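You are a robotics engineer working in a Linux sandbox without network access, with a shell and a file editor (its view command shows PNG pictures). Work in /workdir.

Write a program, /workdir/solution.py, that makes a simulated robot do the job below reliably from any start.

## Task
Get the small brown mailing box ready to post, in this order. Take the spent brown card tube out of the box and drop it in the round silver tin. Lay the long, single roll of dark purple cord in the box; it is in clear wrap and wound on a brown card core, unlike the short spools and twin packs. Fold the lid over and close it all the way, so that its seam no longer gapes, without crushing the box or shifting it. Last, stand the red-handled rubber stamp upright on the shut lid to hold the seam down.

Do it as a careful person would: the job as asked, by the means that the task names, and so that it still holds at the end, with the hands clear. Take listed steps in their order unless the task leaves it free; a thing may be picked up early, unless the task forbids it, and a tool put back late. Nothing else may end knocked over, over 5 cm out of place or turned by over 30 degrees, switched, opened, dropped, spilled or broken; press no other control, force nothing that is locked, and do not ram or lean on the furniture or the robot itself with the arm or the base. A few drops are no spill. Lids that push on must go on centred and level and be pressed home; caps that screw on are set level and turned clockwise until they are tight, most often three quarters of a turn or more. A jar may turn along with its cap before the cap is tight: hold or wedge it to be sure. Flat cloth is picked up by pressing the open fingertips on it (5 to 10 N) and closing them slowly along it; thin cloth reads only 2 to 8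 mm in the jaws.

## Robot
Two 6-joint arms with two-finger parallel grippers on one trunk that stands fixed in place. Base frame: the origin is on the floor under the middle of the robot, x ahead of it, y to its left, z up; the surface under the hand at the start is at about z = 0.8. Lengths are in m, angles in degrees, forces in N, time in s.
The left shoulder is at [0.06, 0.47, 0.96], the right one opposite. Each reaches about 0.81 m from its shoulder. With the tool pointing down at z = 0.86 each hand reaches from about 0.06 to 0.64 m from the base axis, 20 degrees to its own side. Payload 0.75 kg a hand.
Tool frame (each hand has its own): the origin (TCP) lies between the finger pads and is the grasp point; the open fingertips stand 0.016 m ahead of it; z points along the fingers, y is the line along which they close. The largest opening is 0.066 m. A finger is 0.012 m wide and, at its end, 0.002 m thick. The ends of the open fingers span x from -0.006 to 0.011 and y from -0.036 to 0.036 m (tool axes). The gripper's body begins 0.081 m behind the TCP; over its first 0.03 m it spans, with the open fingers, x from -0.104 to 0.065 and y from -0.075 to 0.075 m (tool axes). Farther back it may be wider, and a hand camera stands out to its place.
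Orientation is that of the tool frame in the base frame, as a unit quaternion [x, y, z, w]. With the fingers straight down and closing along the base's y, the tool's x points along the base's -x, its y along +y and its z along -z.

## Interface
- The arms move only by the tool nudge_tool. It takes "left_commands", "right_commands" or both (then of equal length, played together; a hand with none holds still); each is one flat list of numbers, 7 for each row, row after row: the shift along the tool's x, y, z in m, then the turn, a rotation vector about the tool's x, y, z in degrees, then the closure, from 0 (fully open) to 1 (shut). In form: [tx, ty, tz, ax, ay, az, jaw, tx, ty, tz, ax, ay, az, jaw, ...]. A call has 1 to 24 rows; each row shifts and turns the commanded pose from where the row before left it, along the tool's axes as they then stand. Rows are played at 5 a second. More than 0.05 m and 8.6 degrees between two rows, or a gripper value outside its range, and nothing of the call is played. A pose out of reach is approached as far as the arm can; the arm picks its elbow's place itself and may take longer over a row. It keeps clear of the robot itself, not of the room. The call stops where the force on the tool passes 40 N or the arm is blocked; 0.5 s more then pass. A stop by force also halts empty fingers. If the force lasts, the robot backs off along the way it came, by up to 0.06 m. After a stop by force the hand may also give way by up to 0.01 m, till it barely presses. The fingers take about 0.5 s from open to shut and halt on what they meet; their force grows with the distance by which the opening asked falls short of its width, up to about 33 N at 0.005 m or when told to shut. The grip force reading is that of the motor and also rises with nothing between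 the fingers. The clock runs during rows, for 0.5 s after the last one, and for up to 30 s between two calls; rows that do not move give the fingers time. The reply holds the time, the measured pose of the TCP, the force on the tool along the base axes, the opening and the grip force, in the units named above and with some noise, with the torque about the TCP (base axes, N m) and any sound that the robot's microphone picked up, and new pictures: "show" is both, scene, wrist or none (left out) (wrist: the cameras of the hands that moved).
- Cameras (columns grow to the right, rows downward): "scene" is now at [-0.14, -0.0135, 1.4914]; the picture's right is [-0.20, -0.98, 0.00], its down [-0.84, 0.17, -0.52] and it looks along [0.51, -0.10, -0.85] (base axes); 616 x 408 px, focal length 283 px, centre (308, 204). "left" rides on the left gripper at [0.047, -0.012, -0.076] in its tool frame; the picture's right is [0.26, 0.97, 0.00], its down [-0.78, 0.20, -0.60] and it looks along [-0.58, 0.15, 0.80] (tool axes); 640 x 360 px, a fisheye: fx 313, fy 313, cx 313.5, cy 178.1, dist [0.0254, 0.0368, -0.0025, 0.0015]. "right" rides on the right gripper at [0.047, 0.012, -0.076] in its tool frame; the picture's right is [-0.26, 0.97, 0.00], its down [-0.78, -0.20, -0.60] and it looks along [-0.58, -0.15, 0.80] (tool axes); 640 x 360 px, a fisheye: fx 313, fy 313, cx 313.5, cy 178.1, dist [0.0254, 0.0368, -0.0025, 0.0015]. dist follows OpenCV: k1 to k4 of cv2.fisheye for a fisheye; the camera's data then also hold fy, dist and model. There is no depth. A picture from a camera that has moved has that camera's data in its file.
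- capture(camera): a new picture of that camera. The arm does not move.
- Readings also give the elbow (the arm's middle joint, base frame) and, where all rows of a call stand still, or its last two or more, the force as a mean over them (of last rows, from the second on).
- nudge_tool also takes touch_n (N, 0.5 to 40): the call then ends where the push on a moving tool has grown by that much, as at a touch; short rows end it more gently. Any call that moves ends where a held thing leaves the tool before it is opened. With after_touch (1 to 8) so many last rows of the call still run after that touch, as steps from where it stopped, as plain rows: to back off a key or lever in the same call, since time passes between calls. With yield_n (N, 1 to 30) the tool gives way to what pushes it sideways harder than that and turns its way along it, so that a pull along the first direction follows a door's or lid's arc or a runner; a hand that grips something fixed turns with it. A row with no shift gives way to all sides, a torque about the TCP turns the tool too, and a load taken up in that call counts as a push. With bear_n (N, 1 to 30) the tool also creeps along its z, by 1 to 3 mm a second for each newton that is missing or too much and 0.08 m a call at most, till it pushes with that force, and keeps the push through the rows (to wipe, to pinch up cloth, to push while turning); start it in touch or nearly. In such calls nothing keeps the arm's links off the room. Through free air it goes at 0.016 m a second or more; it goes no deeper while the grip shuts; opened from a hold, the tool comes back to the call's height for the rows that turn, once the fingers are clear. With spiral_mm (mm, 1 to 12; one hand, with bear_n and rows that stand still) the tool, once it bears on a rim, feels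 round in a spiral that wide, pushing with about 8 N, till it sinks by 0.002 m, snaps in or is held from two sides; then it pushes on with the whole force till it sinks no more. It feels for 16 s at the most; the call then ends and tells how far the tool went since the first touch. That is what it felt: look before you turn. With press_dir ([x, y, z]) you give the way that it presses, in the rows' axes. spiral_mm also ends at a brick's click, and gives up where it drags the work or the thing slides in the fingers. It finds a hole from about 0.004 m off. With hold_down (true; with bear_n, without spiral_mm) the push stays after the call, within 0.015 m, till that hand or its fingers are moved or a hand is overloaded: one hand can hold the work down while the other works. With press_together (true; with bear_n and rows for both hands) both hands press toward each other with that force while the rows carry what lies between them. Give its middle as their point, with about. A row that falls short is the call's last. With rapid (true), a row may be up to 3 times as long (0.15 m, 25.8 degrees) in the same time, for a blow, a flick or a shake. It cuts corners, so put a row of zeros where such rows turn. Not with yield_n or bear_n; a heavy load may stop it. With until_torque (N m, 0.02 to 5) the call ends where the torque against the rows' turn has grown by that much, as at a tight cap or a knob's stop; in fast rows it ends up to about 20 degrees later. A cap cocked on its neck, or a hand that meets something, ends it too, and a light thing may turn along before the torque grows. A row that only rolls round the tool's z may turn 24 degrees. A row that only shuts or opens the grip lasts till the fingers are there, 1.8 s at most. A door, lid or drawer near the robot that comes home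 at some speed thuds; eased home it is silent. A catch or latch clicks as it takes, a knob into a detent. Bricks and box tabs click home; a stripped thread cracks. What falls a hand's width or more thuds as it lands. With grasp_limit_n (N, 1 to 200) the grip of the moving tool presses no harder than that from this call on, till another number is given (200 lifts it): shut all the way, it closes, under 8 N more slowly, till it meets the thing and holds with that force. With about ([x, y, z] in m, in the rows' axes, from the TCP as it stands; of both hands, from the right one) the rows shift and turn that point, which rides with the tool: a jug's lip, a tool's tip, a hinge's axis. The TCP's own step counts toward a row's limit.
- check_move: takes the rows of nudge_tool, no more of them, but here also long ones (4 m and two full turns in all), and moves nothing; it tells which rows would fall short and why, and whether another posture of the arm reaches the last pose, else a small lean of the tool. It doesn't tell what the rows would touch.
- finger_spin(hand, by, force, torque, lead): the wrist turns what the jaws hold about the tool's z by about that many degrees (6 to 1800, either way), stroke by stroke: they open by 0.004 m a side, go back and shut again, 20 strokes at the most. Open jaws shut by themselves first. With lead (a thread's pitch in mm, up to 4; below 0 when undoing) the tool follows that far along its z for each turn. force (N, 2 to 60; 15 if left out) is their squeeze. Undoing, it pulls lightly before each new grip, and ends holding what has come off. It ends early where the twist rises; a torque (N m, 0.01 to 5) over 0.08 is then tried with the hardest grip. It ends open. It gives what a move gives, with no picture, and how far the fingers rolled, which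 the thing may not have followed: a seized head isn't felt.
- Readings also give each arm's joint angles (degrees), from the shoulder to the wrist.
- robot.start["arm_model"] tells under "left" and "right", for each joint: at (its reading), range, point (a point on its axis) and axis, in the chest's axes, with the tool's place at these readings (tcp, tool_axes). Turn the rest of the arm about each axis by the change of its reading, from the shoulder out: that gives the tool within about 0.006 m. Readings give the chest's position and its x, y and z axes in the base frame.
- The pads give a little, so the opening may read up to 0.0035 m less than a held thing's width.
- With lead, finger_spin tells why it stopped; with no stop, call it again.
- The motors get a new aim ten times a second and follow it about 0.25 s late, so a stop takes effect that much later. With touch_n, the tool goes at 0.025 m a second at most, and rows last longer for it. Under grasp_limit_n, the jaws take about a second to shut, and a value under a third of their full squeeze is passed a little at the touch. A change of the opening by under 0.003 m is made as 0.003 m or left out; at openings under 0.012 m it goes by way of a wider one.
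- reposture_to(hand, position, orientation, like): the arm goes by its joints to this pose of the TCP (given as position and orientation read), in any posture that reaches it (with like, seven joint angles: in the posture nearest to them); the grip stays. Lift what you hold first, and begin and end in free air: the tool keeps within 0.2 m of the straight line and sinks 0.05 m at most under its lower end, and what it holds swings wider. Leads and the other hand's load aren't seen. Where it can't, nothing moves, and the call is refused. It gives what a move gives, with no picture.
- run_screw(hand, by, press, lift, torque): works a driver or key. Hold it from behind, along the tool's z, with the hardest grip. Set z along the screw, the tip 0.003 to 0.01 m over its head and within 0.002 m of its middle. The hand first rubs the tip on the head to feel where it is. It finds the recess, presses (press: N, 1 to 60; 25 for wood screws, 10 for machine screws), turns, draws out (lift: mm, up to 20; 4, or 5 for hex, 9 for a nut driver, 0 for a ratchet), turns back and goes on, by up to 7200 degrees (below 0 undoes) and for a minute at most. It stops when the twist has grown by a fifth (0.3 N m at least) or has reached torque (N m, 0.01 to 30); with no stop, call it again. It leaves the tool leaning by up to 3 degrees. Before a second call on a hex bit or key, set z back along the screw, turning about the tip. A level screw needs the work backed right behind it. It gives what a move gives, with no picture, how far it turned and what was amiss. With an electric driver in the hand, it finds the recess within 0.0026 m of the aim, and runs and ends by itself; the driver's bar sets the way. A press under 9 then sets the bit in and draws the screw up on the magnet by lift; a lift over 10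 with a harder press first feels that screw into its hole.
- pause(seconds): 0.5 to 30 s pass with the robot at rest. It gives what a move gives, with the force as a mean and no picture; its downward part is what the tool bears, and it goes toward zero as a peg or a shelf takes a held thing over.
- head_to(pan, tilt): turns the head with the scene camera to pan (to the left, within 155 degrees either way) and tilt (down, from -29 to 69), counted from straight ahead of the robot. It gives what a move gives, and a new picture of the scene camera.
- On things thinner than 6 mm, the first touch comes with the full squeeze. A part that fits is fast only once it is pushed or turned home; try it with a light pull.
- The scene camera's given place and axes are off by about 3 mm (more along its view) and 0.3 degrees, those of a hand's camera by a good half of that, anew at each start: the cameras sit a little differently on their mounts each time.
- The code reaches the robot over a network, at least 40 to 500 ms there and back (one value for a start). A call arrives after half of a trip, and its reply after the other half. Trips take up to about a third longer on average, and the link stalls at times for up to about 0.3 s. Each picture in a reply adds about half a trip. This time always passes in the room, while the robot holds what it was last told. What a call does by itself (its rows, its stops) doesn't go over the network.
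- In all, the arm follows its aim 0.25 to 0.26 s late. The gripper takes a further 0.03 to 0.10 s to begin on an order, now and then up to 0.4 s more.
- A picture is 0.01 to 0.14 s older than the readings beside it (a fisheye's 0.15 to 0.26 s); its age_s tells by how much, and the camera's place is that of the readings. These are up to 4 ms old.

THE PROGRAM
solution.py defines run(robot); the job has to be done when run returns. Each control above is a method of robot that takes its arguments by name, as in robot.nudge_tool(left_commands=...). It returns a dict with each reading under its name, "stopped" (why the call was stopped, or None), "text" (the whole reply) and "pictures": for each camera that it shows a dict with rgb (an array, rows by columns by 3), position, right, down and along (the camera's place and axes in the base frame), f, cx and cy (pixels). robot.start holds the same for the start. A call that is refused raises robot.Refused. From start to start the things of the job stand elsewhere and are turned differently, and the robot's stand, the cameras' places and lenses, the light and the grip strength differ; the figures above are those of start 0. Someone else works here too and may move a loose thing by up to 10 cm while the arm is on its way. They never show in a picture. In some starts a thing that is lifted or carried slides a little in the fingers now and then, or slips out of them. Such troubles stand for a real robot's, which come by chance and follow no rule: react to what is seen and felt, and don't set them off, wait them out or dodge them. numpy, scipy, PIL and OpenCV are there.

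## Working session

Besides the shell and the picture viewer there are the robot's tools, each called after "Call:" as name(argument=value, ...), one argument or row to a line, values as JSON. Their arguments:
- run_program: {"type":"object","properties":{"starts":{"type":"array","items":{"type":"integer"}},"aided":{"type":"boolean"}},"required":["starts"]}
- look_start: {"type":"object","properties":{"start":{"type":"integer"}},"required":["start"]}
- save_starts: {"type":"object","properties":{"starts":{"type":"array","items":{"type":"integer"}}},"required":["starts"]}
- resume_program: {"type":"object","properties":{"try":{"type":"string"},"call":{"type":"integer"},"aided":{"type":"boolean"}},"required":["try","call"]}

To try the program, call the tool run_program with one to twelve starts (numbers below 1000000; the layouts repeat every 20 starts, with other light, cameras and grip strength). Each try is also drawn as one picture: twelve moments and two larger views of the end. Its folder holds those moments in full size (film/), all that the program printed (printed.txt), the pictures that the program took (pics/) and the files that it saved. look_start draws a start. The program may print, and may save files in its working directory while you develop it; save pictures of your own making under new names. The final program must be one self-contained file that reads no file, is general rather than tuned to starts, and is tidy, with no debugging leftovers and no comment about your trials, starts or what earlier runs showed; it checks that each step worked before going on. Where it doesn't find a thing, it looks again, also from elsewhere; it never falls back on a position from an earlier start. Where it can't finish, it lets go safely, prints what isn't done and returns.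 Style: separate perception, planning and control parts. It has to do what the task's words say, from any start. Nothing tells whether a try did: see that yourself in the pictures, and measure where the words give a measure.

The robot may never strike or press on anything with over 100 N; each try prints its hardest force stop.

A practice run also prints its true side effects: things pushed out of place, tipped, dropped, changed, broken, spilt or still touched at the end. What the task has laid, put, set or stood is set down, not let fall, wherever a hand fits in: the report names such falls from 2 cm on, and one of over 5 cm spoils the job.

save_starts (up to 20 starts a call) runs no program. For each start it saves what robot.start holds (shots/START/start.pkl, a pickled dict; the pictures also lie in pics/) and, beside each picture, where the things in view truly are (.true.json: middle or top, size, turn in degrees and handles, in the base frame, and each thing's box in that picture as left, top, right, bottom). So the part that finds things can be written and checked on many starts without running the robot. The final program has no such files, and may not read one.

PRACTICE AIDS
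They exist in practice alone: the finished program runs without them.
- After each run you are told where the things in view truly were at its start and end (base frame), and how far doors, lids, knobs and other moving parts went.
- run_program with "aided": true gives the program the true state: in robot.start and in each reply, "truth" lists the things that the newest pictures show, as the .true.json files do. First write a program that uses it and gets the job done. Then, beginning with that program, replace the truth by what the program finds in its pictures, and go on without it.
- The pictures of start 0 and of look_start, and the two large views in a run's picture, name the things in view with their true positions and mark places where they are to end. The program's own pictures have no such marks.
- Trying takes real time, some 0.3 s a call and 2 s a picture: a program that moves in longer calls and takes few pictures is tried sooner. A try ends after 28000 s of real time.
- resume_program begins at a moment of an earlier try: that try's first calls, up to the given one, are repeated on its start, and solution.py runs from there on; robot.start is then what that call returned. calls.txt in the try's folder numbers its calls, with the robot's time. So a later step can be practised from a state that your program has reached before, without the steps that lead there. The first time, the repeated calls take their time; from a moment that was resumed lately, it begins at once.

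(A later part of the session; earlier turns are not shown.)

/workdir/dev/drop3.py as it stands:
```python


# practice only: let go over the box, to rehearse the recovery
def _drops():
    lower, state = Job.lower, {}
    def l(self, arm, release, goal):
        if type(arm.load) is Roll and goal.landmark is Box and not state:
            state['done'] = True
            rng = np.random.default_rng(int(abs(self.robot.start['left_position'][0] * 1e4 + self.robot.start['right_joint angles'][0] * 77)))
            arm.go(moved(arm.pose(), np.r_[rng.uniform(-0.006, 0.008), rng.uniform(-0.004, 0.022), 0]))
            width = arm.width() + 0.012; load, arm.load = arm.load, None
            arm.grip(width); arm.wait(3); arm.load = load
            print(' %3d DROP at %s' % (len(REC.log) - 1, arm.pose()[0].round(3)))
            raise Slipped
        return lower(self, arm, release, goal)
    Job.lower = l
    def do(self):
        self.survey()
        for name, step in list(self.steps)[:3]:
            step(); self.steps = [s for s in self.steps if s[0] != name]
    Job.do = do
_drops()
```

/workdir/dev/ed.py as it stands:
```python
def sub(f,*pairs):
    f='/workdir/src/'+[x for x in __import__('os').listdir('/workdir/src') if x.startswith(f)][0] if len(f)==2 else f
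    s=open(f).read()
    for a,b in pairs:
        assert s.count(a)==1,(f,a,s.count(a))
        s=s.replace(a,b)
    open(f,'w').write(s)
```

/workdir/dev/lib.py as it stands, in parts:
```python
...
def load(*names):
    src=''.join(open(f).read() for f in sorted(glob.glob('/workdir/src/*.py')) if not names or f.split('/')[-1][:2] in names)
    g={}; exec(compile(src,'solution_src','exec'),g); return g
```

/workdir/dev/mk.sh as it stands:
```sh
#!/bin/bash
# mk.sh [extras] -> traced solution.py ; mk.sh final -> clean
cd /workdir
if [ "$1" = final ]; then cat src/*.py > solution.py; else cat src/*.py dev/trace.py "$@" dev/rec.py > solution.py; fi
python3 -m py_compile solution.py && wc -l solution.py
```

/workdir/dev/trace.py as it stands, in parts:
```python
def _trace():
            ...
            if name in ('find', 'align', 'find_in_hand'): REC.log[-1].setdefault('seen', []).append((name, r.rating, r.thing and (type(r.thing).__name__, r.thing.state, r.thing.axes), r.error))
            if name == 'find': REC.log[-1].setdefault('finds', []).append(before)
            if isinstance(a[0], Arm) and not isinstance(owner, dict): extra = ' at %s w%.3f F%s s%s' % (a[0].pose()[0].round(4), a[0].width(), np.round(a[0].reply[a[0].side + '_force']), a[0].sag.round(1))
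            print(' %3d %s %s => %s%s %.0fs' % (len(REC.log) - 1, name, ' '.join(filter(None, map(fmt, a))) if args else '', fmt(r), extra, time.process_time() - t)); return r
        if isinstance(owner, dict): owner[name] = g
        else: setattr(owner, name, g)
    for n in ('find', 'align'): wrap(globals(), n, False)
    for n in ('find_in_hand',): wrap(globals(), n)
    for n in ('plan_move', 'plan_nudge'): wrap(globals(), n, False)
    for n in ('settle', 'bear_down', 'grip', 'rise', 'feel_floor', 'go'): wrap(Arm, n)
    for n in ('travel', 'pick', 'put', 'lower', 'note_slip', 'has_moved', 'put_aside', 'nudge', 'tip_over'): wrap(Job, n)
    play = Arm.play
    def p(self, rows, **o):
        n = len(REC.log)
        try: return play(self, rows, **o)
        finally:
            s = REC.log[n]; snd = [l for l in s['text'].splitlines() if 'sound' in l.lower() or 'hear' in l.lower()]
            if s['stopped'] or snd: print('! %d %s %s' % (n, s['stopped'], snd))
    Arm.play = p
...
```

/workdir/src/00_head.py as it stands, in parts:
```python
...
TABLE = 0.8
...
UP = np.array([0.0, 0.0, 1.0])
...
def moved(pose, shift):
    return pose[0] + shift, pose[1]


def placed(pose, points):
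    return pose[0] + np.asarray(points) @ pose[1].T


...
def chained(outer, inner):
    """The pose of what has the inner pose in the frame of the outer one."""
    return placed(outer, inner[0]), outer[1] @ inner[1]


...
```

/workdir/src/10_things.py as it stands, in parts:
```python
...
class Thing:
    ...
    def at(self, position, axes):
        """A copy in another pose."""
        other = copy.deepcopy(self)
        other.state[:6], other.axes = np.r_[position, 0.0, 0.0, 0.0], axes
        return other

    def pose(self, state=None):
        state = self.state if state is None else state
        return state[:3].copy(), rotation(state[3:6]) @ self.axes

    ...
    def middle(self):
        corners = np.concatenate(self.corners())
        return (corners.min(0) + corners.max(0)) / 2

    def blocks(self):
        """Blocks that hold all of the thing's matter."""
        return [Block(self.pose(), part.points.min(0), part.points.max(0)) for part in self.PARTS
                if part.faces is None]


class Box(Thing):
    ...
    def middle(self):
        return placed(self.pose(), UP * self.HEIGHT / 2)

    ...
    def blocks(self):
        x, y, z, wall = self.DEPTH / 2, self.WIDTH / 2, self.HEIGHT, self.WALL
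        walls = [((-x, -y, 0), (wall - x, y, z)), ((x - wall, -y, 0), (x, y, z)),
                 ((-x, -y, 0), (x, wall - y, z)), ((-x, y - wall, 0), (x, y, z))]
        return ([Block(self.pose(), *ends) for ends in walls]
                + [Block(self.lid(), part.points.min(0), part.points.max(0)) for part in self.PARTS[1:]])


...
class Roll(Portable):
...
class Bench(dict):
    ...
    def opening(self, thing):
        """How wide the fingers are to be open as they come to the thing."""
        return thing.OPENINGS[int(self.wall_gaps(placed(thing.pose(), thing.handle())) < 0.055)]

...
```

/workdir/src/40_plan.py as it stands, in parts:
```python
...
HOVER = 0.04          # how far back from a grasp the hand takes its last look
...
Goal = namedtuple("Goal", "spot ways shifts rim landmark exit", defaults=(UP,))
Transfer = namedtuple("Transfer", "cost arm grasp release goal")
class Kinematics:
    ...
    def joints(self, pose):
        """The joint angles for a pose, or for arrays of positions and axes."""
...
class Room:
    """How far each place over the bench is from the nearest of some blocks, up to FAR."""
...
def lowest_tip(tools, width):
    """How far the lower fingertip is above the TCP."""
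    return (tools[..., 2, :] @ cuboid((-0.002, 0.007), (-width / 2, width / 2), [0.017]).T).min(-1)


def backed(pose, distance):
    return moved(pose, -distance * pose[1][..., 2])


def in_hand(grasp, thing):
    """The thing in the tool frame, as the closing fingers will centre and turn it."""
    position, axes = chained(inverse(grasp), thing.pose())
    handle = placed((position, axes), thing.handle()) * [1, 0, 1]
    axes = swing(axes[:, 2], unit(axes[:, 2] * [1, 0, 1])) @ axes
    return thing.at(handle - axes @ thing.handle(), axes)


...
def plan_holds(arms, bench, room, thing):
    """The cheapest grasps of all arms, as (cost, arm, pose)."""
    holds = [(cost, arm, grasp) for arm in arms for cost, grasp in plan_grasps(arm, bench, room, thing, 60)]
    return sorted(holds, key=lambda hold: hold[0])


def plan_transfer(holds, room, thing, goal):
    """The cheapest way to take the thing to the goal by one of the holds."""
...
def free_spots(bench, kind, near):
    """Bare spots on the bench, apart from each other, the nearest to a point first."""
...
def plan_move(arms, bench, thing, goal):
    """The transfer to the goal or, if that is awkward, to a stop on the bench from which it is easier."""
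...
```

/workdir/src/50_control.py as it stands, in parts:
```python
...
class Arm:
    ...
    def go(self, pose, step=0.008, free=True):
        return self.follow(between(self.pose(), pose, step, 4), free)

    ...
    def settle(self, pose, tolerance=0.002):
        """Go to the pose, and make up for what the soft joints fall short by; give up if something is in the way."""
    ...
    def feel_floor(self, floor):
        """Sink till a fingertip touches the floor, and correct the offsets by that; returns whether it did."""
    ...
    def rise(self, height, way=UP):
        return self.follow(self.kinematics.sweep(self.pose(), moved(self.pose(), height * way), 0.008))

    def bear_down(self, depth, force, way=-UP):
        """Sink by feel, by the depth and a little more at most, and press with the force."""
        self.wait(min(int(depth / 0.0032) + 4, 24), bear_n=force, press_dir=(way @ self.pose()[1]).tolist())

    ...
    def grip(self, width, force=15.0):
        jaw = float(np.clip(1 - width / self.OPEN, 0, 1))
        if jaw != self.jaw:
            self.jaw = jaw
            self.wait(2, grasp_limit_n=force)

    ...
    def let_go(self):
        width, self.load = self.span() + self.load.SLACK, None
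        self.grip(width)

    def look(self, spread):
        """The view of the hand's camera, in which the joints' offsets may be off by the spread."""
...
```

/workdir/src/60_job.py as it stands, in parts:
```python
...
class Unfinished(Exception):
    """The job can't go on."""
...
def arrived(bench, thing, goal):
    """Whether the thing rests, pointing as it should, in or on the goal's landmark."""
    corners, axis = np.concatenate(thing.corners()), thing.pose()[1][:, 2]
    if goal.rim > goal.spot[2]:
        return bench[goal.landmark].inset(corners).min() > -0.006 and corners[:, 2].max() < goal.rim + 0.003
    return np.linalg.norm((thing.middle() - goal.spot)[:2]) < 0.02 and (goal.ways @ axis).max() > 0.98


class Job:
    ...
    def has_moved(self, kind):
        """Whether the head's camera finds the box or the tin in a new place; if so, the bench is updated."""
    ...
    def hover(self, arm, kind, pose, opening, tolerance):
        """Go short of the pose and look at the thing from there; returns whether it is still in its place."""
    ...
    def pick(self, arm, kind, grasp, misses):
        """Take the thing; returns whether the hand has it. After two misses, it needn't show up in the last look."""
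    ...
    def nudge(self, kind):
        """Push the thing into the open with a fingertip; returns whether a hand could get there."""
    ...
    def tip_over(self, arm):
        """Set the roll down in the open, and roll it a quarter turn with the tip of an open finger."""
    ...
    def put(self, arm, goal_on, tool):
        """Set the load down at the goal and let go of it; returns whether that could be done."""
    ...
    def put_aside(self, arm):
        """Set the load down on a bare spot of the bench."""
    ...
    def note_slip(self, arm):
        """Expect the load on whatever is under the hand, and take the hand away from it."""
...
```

```bash
cd /workdir; ls runs | grep 027; for s in 160 166 168 177; do echo == $s; grep -E "grip \w+ 0 28|rise \w+ 0.025|tip_over|plan_move|DROP" runs/027_start$s/out.txt | sed -E 's/ +/ /g; s/ s\[.*//' | cut -c1-170; done
```

```text
027_start160
027_start161
027_start162
027_start165
027_start166
027_start168
027_start175
027_start177
== 160
 9 plan_move => T(6.7 right ([ 0.397 -0.002 0.837] <120,26,0>) -> ([ 0.458 -0.274 0.85 ] <45,10,0>) Tin) 4s
 16 rise right 0.025 => True at [ 0.3961 -0. 0.862 ] w0.022 F[-2. -3. -8.]
 33 plan_move => T(11.2 left ([0.433 0.17 0.823] <2,18,0>) -> ([0.394 0.001 0.83 ] <-87,18,-8>) Box) 1s
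 40 grip left 0 28.000 => None at [0.4356 0.1663 0.8183] w0.043 F[-6. 4. 7.]
 41 rise left 0.025 => True at [0.4371 0.1647 0.8433] w0.043 F[-2. 2. -9.]
 48 DROP at [0.422 0.011 0.889]
 54 plan_move => T(21.2 left ([0.401 0.014 0.83 ] <-83,10,-8>) -> ([0.42 0.155 0.824] <-83,10,0>) None) 3s
 62 grip left 0 28.000 => None at [0.4012 0.0178 0.8282] w0.043 F[-2. 2. 1.]
 63 rise left 0.025 => True at [0.4019 0.0206 0.8547] w0.043 F[ -3. 3. -10.]
 73 plan_move => T(11.2 left ([0.421 0.16 0.823] <-80,18,0>) -> ([0.394 0.001 0.83 ] <-87,18,-8>) Box) 1s
 81 grip left 0 28.000 => None at [0.4225 0.1552 0.8184] w0.038 F[-11. 6. 5.]
 82 rise left 0.025 => True at [0.4243 0.1538 0.844 ] w0.027 F[-2. 2. -9.]
 94 tip_over left => None 0s
 96 plan_move => T(11.3 left ([0.412 0.154 0.824] <-87,18,0>) -> ([0.394 0.001 0.83 ] <-87,18,-8>) Box) 1s
 102 grip left 0 28.000 => None at [0.4138 0.1497 0.8183] w0.038 F[-12. 8. 6.]
 103 rise left 0.025 => True at [0.416 0.1492 0.843 ] w0.028 F[ -2. 2. -10.]
 115 tip_over left => None 0s
 117 plan_move => T(11.1 left ([0.417 0.148 0.823] <-81,18,0>) -> ([0.394 0.001 0.83 ] <-87,18,-8>) Box) 1s
 125 grip left 0 28.000 => None at [0.4195 0.1443 0.8183] w0.026 F[-7. 4. 5.]
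 126 rise left 0.025 => True at [0.4209 0.1435 0.843 ] w0.026 F[ -2. 2. -10.]
 136 tip_over left => None 0s
 138 plan_move => T(11.2 left ([0.415 0.143 0.824] <-82,18,0>) -> ([0.394 0.001 0.83 ] <-87,18,-8>) Box) 1s
 144 grip left 0 28.000 => None at [0.4199 0.1387 0.8187] w0.038 F[-1. 2. 7.]
 145 rise left 0.025 => True at [0.4212 0.1375 0.8431] w0.029 F[-3. 3. -9.]
 155 tip_over left => None 0s
 157 plan_move => T(11.2 left ([0.413 0.145 0.823] <-84,18,0>) -> ([0.394 0.001 0.83 ] <-87,18,-8>) Box) 1s
 164 grip left 0 28.000 => None at [0.4153 0.1398 0.8185] w0.042 F[-7. 6. 5.]
 165 rise left 0.025 => True at [0.418 0.1394 0.8429] w0.042 F[ -2. 1. -10.]
== 166
 9 plan_move => T(6.8 right ([0.393 0. 0.837] <120,26,0>) -> ([ 0.447 -0.134 0.85 ] <45,10,0>) Tin) 6s
 15 plan_move => T(11.5 right ([0.376 0.035 0.845] <135,42,-8>) -> ([ 0.447 -0.134 0.86 ] <45,10,0>) Tin) 2s
 23 rise right 0.025 => True at [0.3736 0.0332 0.8684] w0.022 F[-3. -3. -9.]
 39 plan_move => T(10.7 left ([0.429 0.168 0.823] <2,18,0>) -> ([0.39 0.003 0.83 ] <-87,18,-8>) Box) 1s
 45 grip left 0 28.000 => None at [0.432 0.1652 0.8185] w0.044 F[-7. 8. 5.]
 46 rise left 0.025 => True at [0.433 0.1643 0.8434] w0.045 F[ -1. 1. -10.]
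 53 DROP at [0.409 0.012 0.884]
 59 plan_move => T(29.8 right ([0.398 0.017 0.828] <91,18,0>) -> ([ 0.39 -0.002 0.83 ] <88,18,8>) Box) 1s
 75 plan_move => T(30.5 left ([0.401 0.023 0.828] <-90,18,0>) -> ([0.39 0.003 0.83 ] <-87,18,-8>) Box) 1s
 83 grip left 0 28.000 => None at [0.4026 0.0218 0.8289] w0.038 F[-2. 3. 7.]
 84 rise left 0.025 => True at [0.4009 0.0216 0.8507] w0.033 F[ 1. 0. -9.]
 94 tip_over left => None 1s
 96 plan_move => T(10.6 left ([0.393 0.13 0.824] <-85,18,0>) -> ([0.39 0.003 0.83 ] <-87,18,-8>) Box) 1s
 102 grip left 0 28.000 => None at [0.3952 0.1262 0.8181] w0.041 F[-2. 2. 9.]
 103 rise left 0.025 => True at [0.3966 0.1255 0.8414] w0.041 F[ -2. 2. -10.]
 111 plan_move => T(11.4 left ([0.404 0.117 0.82 ] <-57,18,0>) -> ([ 0.393 -0.006 0.828] <-91,18,-8>) Box) 1s
 118 grip left 0 28.000 => None at [0.4066 0.1136 0.8184] w0.038 F[-10. 13. 6.]
 119 rise left 0.025 => True at [0.4078 0.1115 0.8438] w0.030 F[ 4. -5. -9.]
 130 tip_over left => None 0s
 132 plan_move => T(11.6 left ([0.393 0.133 0.82 ] <-60,18,0>) -> ([ 0.393 -0.006 0.828] <-91,18,-8>) Box) 1s
 138 grip left 0 28.000 => None at [0.3934 0.1273 0.8185] w0.044 F[-1. 0. 8.]
 139 rise left 0.025 => True at [0.3937 0.1257 0.8416] w0.044 F[ -2. 2. -10.]
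== 168
 9 plan_move => T(12.5 right ([0.386 0.094 0.845] <105,42,0>) -> ([ 0.442 -0.166 0.86 ] <30,10,0>) Tin) 4s
 16 rise right 0.025 => True at [0.3867 0.0957 0.8684] w0.022 F[-2. -3. -8.]
 34 plan_move => T(9.3 left ([0.429 0.273 0.82 ] <1,10,0>) -> ([0.377 0.101 0.83 ] <-87,10,-16>) Box) 2s
 40 grip left 0 28.000 => None at [0.4335 0.2715 0.8183] w0.042 F[-2. 0. 5.]
 41 rise left 0.025 => True at [0.4364 0.2695 0.8445] w0.042 F[ 1. 1. -10.]
 48 DROP at [0.393 0.108 0.887]
 54 plan_move => T(20.7 left ([0.38 0.117 0.831] <-89,-14,-16>) -> ([0.382 0.239 0.824] <-19,-13,0>) None) 3s
 62 grip left 0 28.000 => None at [0.3791 0.1159 0.8324] w0.039 F[-13. 13. 10.]
 63 rise left 0.025 => True at [0.3782 0.1178 0.8509] w0.030 F[-2. 1. -8.]
 111 tip_over left => None 2s
 113 plan_move => T(12.5 left ([0.289 0.244 0.82 ] <96,-6,0>) -> ([0.377 0.099 0.829] <-91,-6,-16>) Box) 1s
 119 grip left 0 28.000 => None at [0.29 0.2435 0.817 ] w0.044 F[1. 2. 7.]
 120 rise left 0.025 => True at [0.2901 0.2447 0.8406] w0.044 F[ 1. 2. -12.]
== 177
 8 plan_move => T(10.9 right ([0.391 0.044 0.847] <90,26,8>) -> ([ 0.419 -0.159 0.861] <45,10,0>) Tin) 6s
 18 rise right 0.025 => True at [0.3928 0.0457 0.8791] w0.022 F[-2. -2. -9.]
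 33 plan_move => T(8.6 left ([0.429 0.217 0.82 ] <2,10,0>) -> ([0.382 0.05 0.83 ] <-86,10,-16>) Box) 1s
 39 grip left 0 28.000 => None at [0.4332 0.2139 0.8181] w0.044 F[-6. 4. 6.]
 40 rise left 0.025 => True at [0.4347 0.2133 0.8421] w0.044 F[ -1. 1. -10.]
 47 DROP at [0.404 0.055 0.887]
 53 plan_move => T(19.7 left ([0.391 0.066 0.829] <-89,2,-8>) -> ([0.388 0.049 0.83 ] <-89,2,-8>) Box) 1s
 59 grip left 0 28.000 => None at [0.3906 0.0658 0.8295] w0.040 F[-2. 4. 9.]
 60 rise left 0.025 => True at [0.3902 0.0659 0.8521] w0.031 F[-1. 0. -9.]
 97 tip_over left => None 2s
 99 plan_move => T(13.8 left ([0.284 0.186 0.824] <98,-6,0>) -> ([0.388 0.05 0.83 ] <92,-6,8>) Box) 1s
 106 grip left 0 28.000 => None at [0.281 0.1846 0.8169] w0.043 F[-4. 2. 16.]
 107 rise left 0.025 => True at [0.2803 0.1847 0.8388] w0.043 F[ -0. 2. -11.]
```

```bash
cd /workdir/dev; cat w2.py; python3 w2.py 026; ls ../runs/026_start160 ../runs/026_start160/film
```

```text
from v import *
import glob,re
ims=[]
for pre in sys.argv[1:]:
  for d in sorted(glob.glob(f'/workdir/runs/{pre}_start*')):
    r=d.split('/')[-1]; log=getlog(r); last=None
    for i,s in enumerate(log):
        for k,(nm,rt,t,e) in enumerate(s.get('seen',[])):
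            if nm=='find' and t and t[0]=='Roll' and 'scene' not in s['pictures']: last=(i,k,t,e,s)
    i,k,t,e,s=last; th=Roll(); th.state,th.axes=t[1],t[2]
    h=list(s['pictures'])[0]; v=hview(log,s,h,e); c=v.project(th.middle()).astype(int)
    im=cv2.copyMakeBorder(v.rgb[...,::-1],200,200,200,200,0)[c[1]+90:c[1]+310,c[0]+130:c[0]+270].copy()
    cv2.putText(im,r[1:3]+r[9:],(2,14),0,.5,(0,255,255),2); ims.append(im)
sheet(ims,12)
../runs/026_start160:
calls.txt
film
film.png
log.pkl
out.txt
pics
printed.txt
solution.py

../runs/026_start160/film:
00_0s.png
01_28s.png
02_46s.png
03_64s.png
04_86s.png
05_94s.png
06_112s.png
07_126s.png
08_159s.png
09_175s.png
10_203s.png
11_226s.png
```

```bash
cd /workdir/dev; python3 w2.py 024 026 && python3 -c "
import cv2; im=cv2.imread('m.png'); print(im.shape)"
```

```text
(440, 1680, 3)
```

View /workdir/dev/m.png

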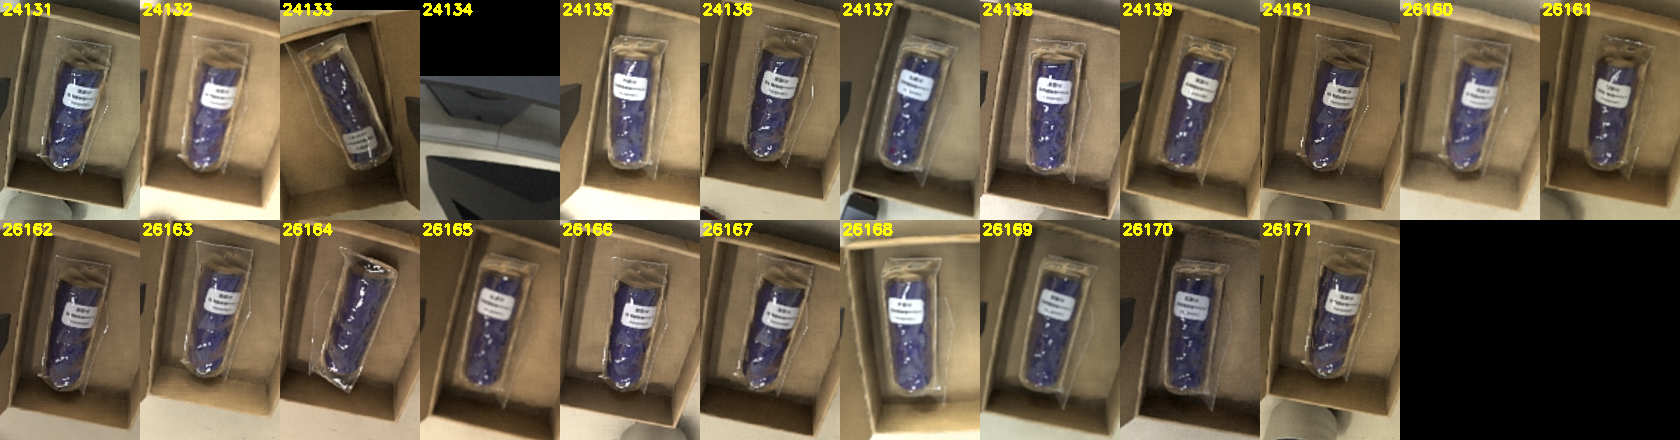

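```bash
cd /workdir/dev; cat > e2.py <<'EOF'
from ed import sub
sub('40',
('''def on_bench(spot, axes):
    return Goal(spot, axes[None, :, 2], np.zeros((1, 3)), TABLE, None)
''','''def on_bench(spot, way):
    return Goal(spot, way[None], np.zeros((1, 3)), TABLE, None)


def plan_lift(arms, bench, thing, goal):
    """The transfer that only lifts a thing that lies at its goal, so that it can be set down again."""
    holds = plan_holds(arms, bench, Room(bench.blocks(type(thing))), thing)
    cost, arm, grasp = holds[0] if holds else (np.inf, None, None)
    return Transfer(cost, arm, grasp, grasp, goal)
'''),
('''                first, stopped = plan_transfer(holds, room, thing, on_bench(spot, axes)), thing.at(spot + height * UP, axes)
                if first.cost < bound:
                    onward''','''                first = plan_transfer(holds, room, thing, on_bench(spot, axes[:, 2]))
                if first.cost < bound:
                    stopped = thing.at(spot + height * UP, axes)
                    onward'''),
('''        return [self.pose(row) for row in joints.clip(np.minimum(self.LOW, joints[0]), np.maximum(self.HIGH, joints[0]))]
''','''        joints = joints.clip(np.minimum(self.LOW, joints[0]), np.maximum(self.HIGH, joints[0]))
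        return [self.pose(row) for row in joints]
'''))
sub('10',
('''    ON_EDGE = 0.034       # if it reads narrower, the stiff seam of its wrap stands up higher than the box''',
 '''    ON_EDGE = 0.034       # if the fingers close further on it, the stiff seam of its wrap stands higher than the box'''),
('''    def handle(self):
        """Where to take it, in its own frame."""
''','''    ON_EDGE = 0.0         # if the fingers close further on it, it has to be rolled over first

    def handle(self):
        """Where to take it, in its own frame."""
'''),
('''    PITCHES = (0, -15, 15, -35, 35)   # turns in the fingers that are tried when it is looked at there

''','''    PITCHES = (0, -15, 15, -35, 35)   # turns in the fingers that are tried when it is looked at there
'''),
('''    ON_EDGE = 0.034       # if the fingers close further on it, the stiff seam of its wrap stands higher than the box''',
 '''    ON_EDGE = 0.034       # on edge, the stiff seam of its wrap would stand higher than the box'''))
sub('60',
('''        """Take the thing; returns whether the hand has it. After two misses, it needn't show up in the last look."""
        thing = self.bench[kind]
        if not self.hover(arm, kind, grasp, self.bench.opening(thing), 0.008 + 0.003 * misses) and misses < 2:
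            return False
        if self.close_in(arm, grasp, self.bench.floor(thing.middle(), kind)):
            arm.grip(0, thing.SQUEEZE)
            if arm.holds(thing):
                arm.load = in_hand(arm.pose(), thing)
                arm.rise(0.025)
                arm.offsets = self.calibrations[arm]
                return True
            arm.grip(self.bench.opening(thing))
        arm.go(backed(grasp, HOVER))
        return False
''','''        """Take the thing; returns the width at which the fingers met it, or None if they didn't get it.

        After two misses, it needn't show up in the last look.
        """
        thing = self.bench[kind]
        if not self.hover(arm, kind, grasp, self.bench.opening(thing), 0.008 + 0.003 * misses) and misses < 2:
            return None
        if self.close_in(arm, grasp, thing):
            arm.grip(0, thing.SQUEEZE)
            if arm.holds(thing):
                arm.load, width = in_hand(arm.pose(), thing), arm.width()
                arm.rise(0.025)
                arm.offsets = self.calibrations[arm]
                return width
            arm.grip(self.bench.opening(thing))
        arm.go(backed(grasp, HOVER))
        return None
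'''),
('''    @staticmethod
    def close_in(arm, grasp, floor):
        """Bring the open fingers to the grasp; where that is low over the bench, they go down to touch it."""
        if not arm.settle(backed(grasp, HOVER / 2 + 0.005)):
            return False
        if floor > TABLE or grasp[0][2] + lowest_tip(grasp[1], arm.width()) > TABLE + 0.012:
            return arm.settle(grasp)
        return arm.go(moved(grasp, 0.008 * UP)) and arm.feel_floor(TABLE)
''','''    def close_in(self, arm, grasp, thing):
        """Bring the open fingers to the grasp; where that is low over the floor, they go down to touch it."""
        if not arm.settle(backed(grasp, HOVER / 2 + 0.005)):
            return False
        floor = float(self.bench.floor(thing.middle(), type(thing)))
        low = grasp[0][2] + lowest_tip(grasp[1], arm.width()) < floor + 0.012
        if low and (floor == TABLE or isinstance(thing, Roll)):
            return arm.go(moved(grasp, 0.008 * UP)) and arm.feel_floor(floor)
        return arm.settle(grasp)
'''),
('''                self.bench[kind] = arm.load.at(*chained(arm.pose(), arm.load.pose()))
                arm.let_go()
                arm.rise(goal.rim - goal.spot[2] + 0.04, goal.exit)
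                return True
        return False
''','''                self.leave(arm, goal)
                return True
        return False

    def leave(self, arm, goal):
        """Let go of the load at the goal, and take the hand out of there."""
        self.bench[type(arm.load)] = arm.placed_load()
        arm.let_go()
        arm.rise(goal.rim - goal.spot[2] + 0.04, goal.exit)

    def set_down(self, arm, goal=None):
        """Set the load down on whatever is right under it."""
        point = arm.placed_load().middle()
        floor = self.bench.floor(point, type(arm.load))
        for depth in np.arange(point[2] - floor, 0, -0.06):
            arm.bear_down(depth, 3)
        self.leave(arm, goal or on_bench(np.r_[point[:2], TABLE], UP))
'''),
('''        if done and arm.pose()[0][2] - release[0][2] < 0.015:''',
 '''        if done and (arm.pose()[0][2] - release[0][2] < 0.015 or not goal.landmark):'''),
('''        """Set the load down on a bare spot of the bench."""
        thing = arm.load.at(*chained(arm.pose(), arm.load.pose()))
        axes = max((axes for _, axes in thing.STANCES), key=lambda axes: abs(axes[:, 2] @ thing.axes[:, 2]))
        for spot in itertools.islice(free_spots(self.bench, type(thing), thing.middle()), 4):
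            if self.put(arm, lambda bench: on_bench(spot, axes), arm.pose()[1]):
                return
        raise Unfinished(f"there is no room to set the {thing.NAME} down")
''','''        """Set the load down on a bare spot of the bench or, failing that, where it is."""
        thing = arm.placed_load()
        way = max((sign * axes[:, 2] for _, axes in thing.STANCES for sign in (1, -1)), key=thing.axes[:, 2].dot)
        spots = itertools.islice(free_spots(self.bench, type(thing), thing.middle()), 4)
        if not any(self.put(arm, lambda bench: on_bench(spot, way), arm.pose()[1]) for spot in spots):
            self.set_down(arm)
'''),
('''        """Expect the load on whatever is under the hand, and take the hand away from it."""
        kind, point = type(arm.load), placed(arm.pose(), arm.load.middle())
''','''        """Expect the load on whatever is under the hand, and take the hand away; returns how far the load fell."""
        kind, point = type(arm.load), arm.placed_load().middle()
'''),
('''            self.has_moved(container)

''','''            self.has_moved(container)
        return point[2] - self.bench[kind].middle()[2]

'''),
('''            self.bench[type(arm.load)] = arm.load.at(*chained(arm.pose(), arm.load.pose()))
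        return view''','''            self.bench[type(arm.load)] = arm.placed_load()
        return view'''),
('''            if arrived(self.bench, self.bench[kind], goal) and not (fallen and rounds_left > 4):
                return
            plan = plan_move(self.arms, self.bench, self.bench[kind], goal)
            if not plan.arm or misses > 2:
                if not self.nudge(kind) and not arrived(self.bench, self.bench[kind], goal):
                    break
                misses = 0
                continue
            arm, tool = plan.arm, plan.grasp[1]
            try:
                if not self.pick(arm, kind, plan.grasp, misses):
                    misses += 1
                    continue
                misses, fallen, tool = 0, False, plan.release[1]
                if kind is Roll and arm.width() < Roll.ON_EDGE and rounds_left > 7:
                    self.tip_over(arm)
                elif not self.put(arm, goal_on if plan.goal is goal else lambda bench: plan.goal, tool):
                    self.put_aside(arm)
            except Slipped:
                fallen = kind is not Tube
                self.note_slip(arm)
''','''            there = arrived(self.bench, self.bench[kind], goal)
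            if there and not (fallen and rounds_left > 4):
                return
            plan = (plan_lift if there else plan_move)(self.arms, self.bench, self.bench[kind], goal)
            if not plan.arm or misses > 2:
                if not self.nudge(kind) and not there:
                    break
                misses = 0
                continue
            arm, tool = plan.arm, plan.grasp[1]
            try:
                width = self.pick(arm, kind, plan.grasp, misses)
                if not width:
                    misses += 1
                    continue
                misses, fallen, tool = 0, False, plan.release[1]
                if width < kind.ON_EDGE and rounds_left > 7:
                    self.tip_over(arm)
                elif there:
                    self.set_down(arm, goal)
                elif not self.put(arm, goal_on if plan.goal is goal else lambda bench: plan.goal, tool):
                    self.put_aside(arm)
            except Slipped:
                fallen = self.note_slip(arm) > 0.02 and kind is not Tube
'''),
('''            except Unfinished:
                arm.bear_down(0.06, 3)
                arm.let_go()
                arm.rise(0.06)
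''','''            except Unfinished:
                self.set_down(arm)
'''))
sub('50',
('''    def holds(self, thing):
''','''    def placed_load(self):
        """The load in the base frame."""
        return self.load.at(*chained(self.pose(), self.load.pose()))

    def holds(self, thing):
'''))
EOF
python3 e2.py && sed -i "s/for n in ('plan_move', 'plan_nudge')/for n in ('plan_move', 'plan_lift', 'plan_nudge')/; s/'put_aside', 'nudge'/'put_aside', 'set_down', 'nudge'/" trace.py && cd .. && bash dev/mk.sh dev/drop3.py; awk 'length>120{print FILENAME": "FNR": "length}' src/*.py; grep -n "on_bench" src/*.py dev/*.py | grep -v e2.py
```

```text
1789 solution.py
src/40_plan.py:289:def on_bench(spot, way):
src/40_plan.py:309:                first = plan_transfer(holds, room, thing, on_bench(spot, axes[:, 2]))
src/60_job.py:286:        self.leave(arm, goal or on_bench(np.r_[point[:2], TABLE], UP))
src/60_job.py:313:        if not any(self.put(arm, lambda bench: on_bench(spot, way), arm.pose()[1]) for spot in spots):
```

```bash
cd /workdir/dev; cat > e3.py <<'EOF'
from ed import sub
sub('60',
('''                self.leave(arm, goal)
                return True''','''                self.leave(arm, goal.rim - goal.spot[2] + 0.04, goal.exit)
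                return True'''),
('''    def leave(self, arm, goal):
        """Let go of the load at the goal, and take the hand out of there."""
        self.bench[type(arm.load)] = arm.placed_load()
        arm.let_go()
        arm.rise(goal.rim - goal.spot[2] + 0.04, goal.exit)

    def set_down(self, arm, goal=None):
        """Set the load down on whatever is right under it."""
        point = arm.placed_load().middle()
        floor = self.bench.floor(point, type(arm.load))
        for depth in np.arange(point[2] - floor, 0, -0.06):
            arm.bear_down(depth, 3)
        self.leave(arm, goal or on_bench(np.r_[point[:2], TABLE], UP))
''','''    def leave(self, arm, height, way):
        """Let go of the load, and take the hand away from it."""
        self.bench[type(arm.load)] = arm.placed_load()
        arm.let_go()
        arm.rise(height, way)

    def set_down(self, arm):
        """Set the load down on whatever is right under it."""
        point = arm.placed_load().middle()
        for depth in np.arange(point[2] - self.bench.floor(point, type(arm.load)), 0, -0.06):
            arm.bear_down(depth, 3)
        self.leave(arm, HOVER, -arm.pose()[1][:, 2])
'''),
('''                    self.set_down(arm, goal)''','''                    self.set_down(arm)'''))
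EOF
python3 e3.py; cd ..; bash dev/mk.sh dev/drop3.py
```

```text
1788 solution.py
```

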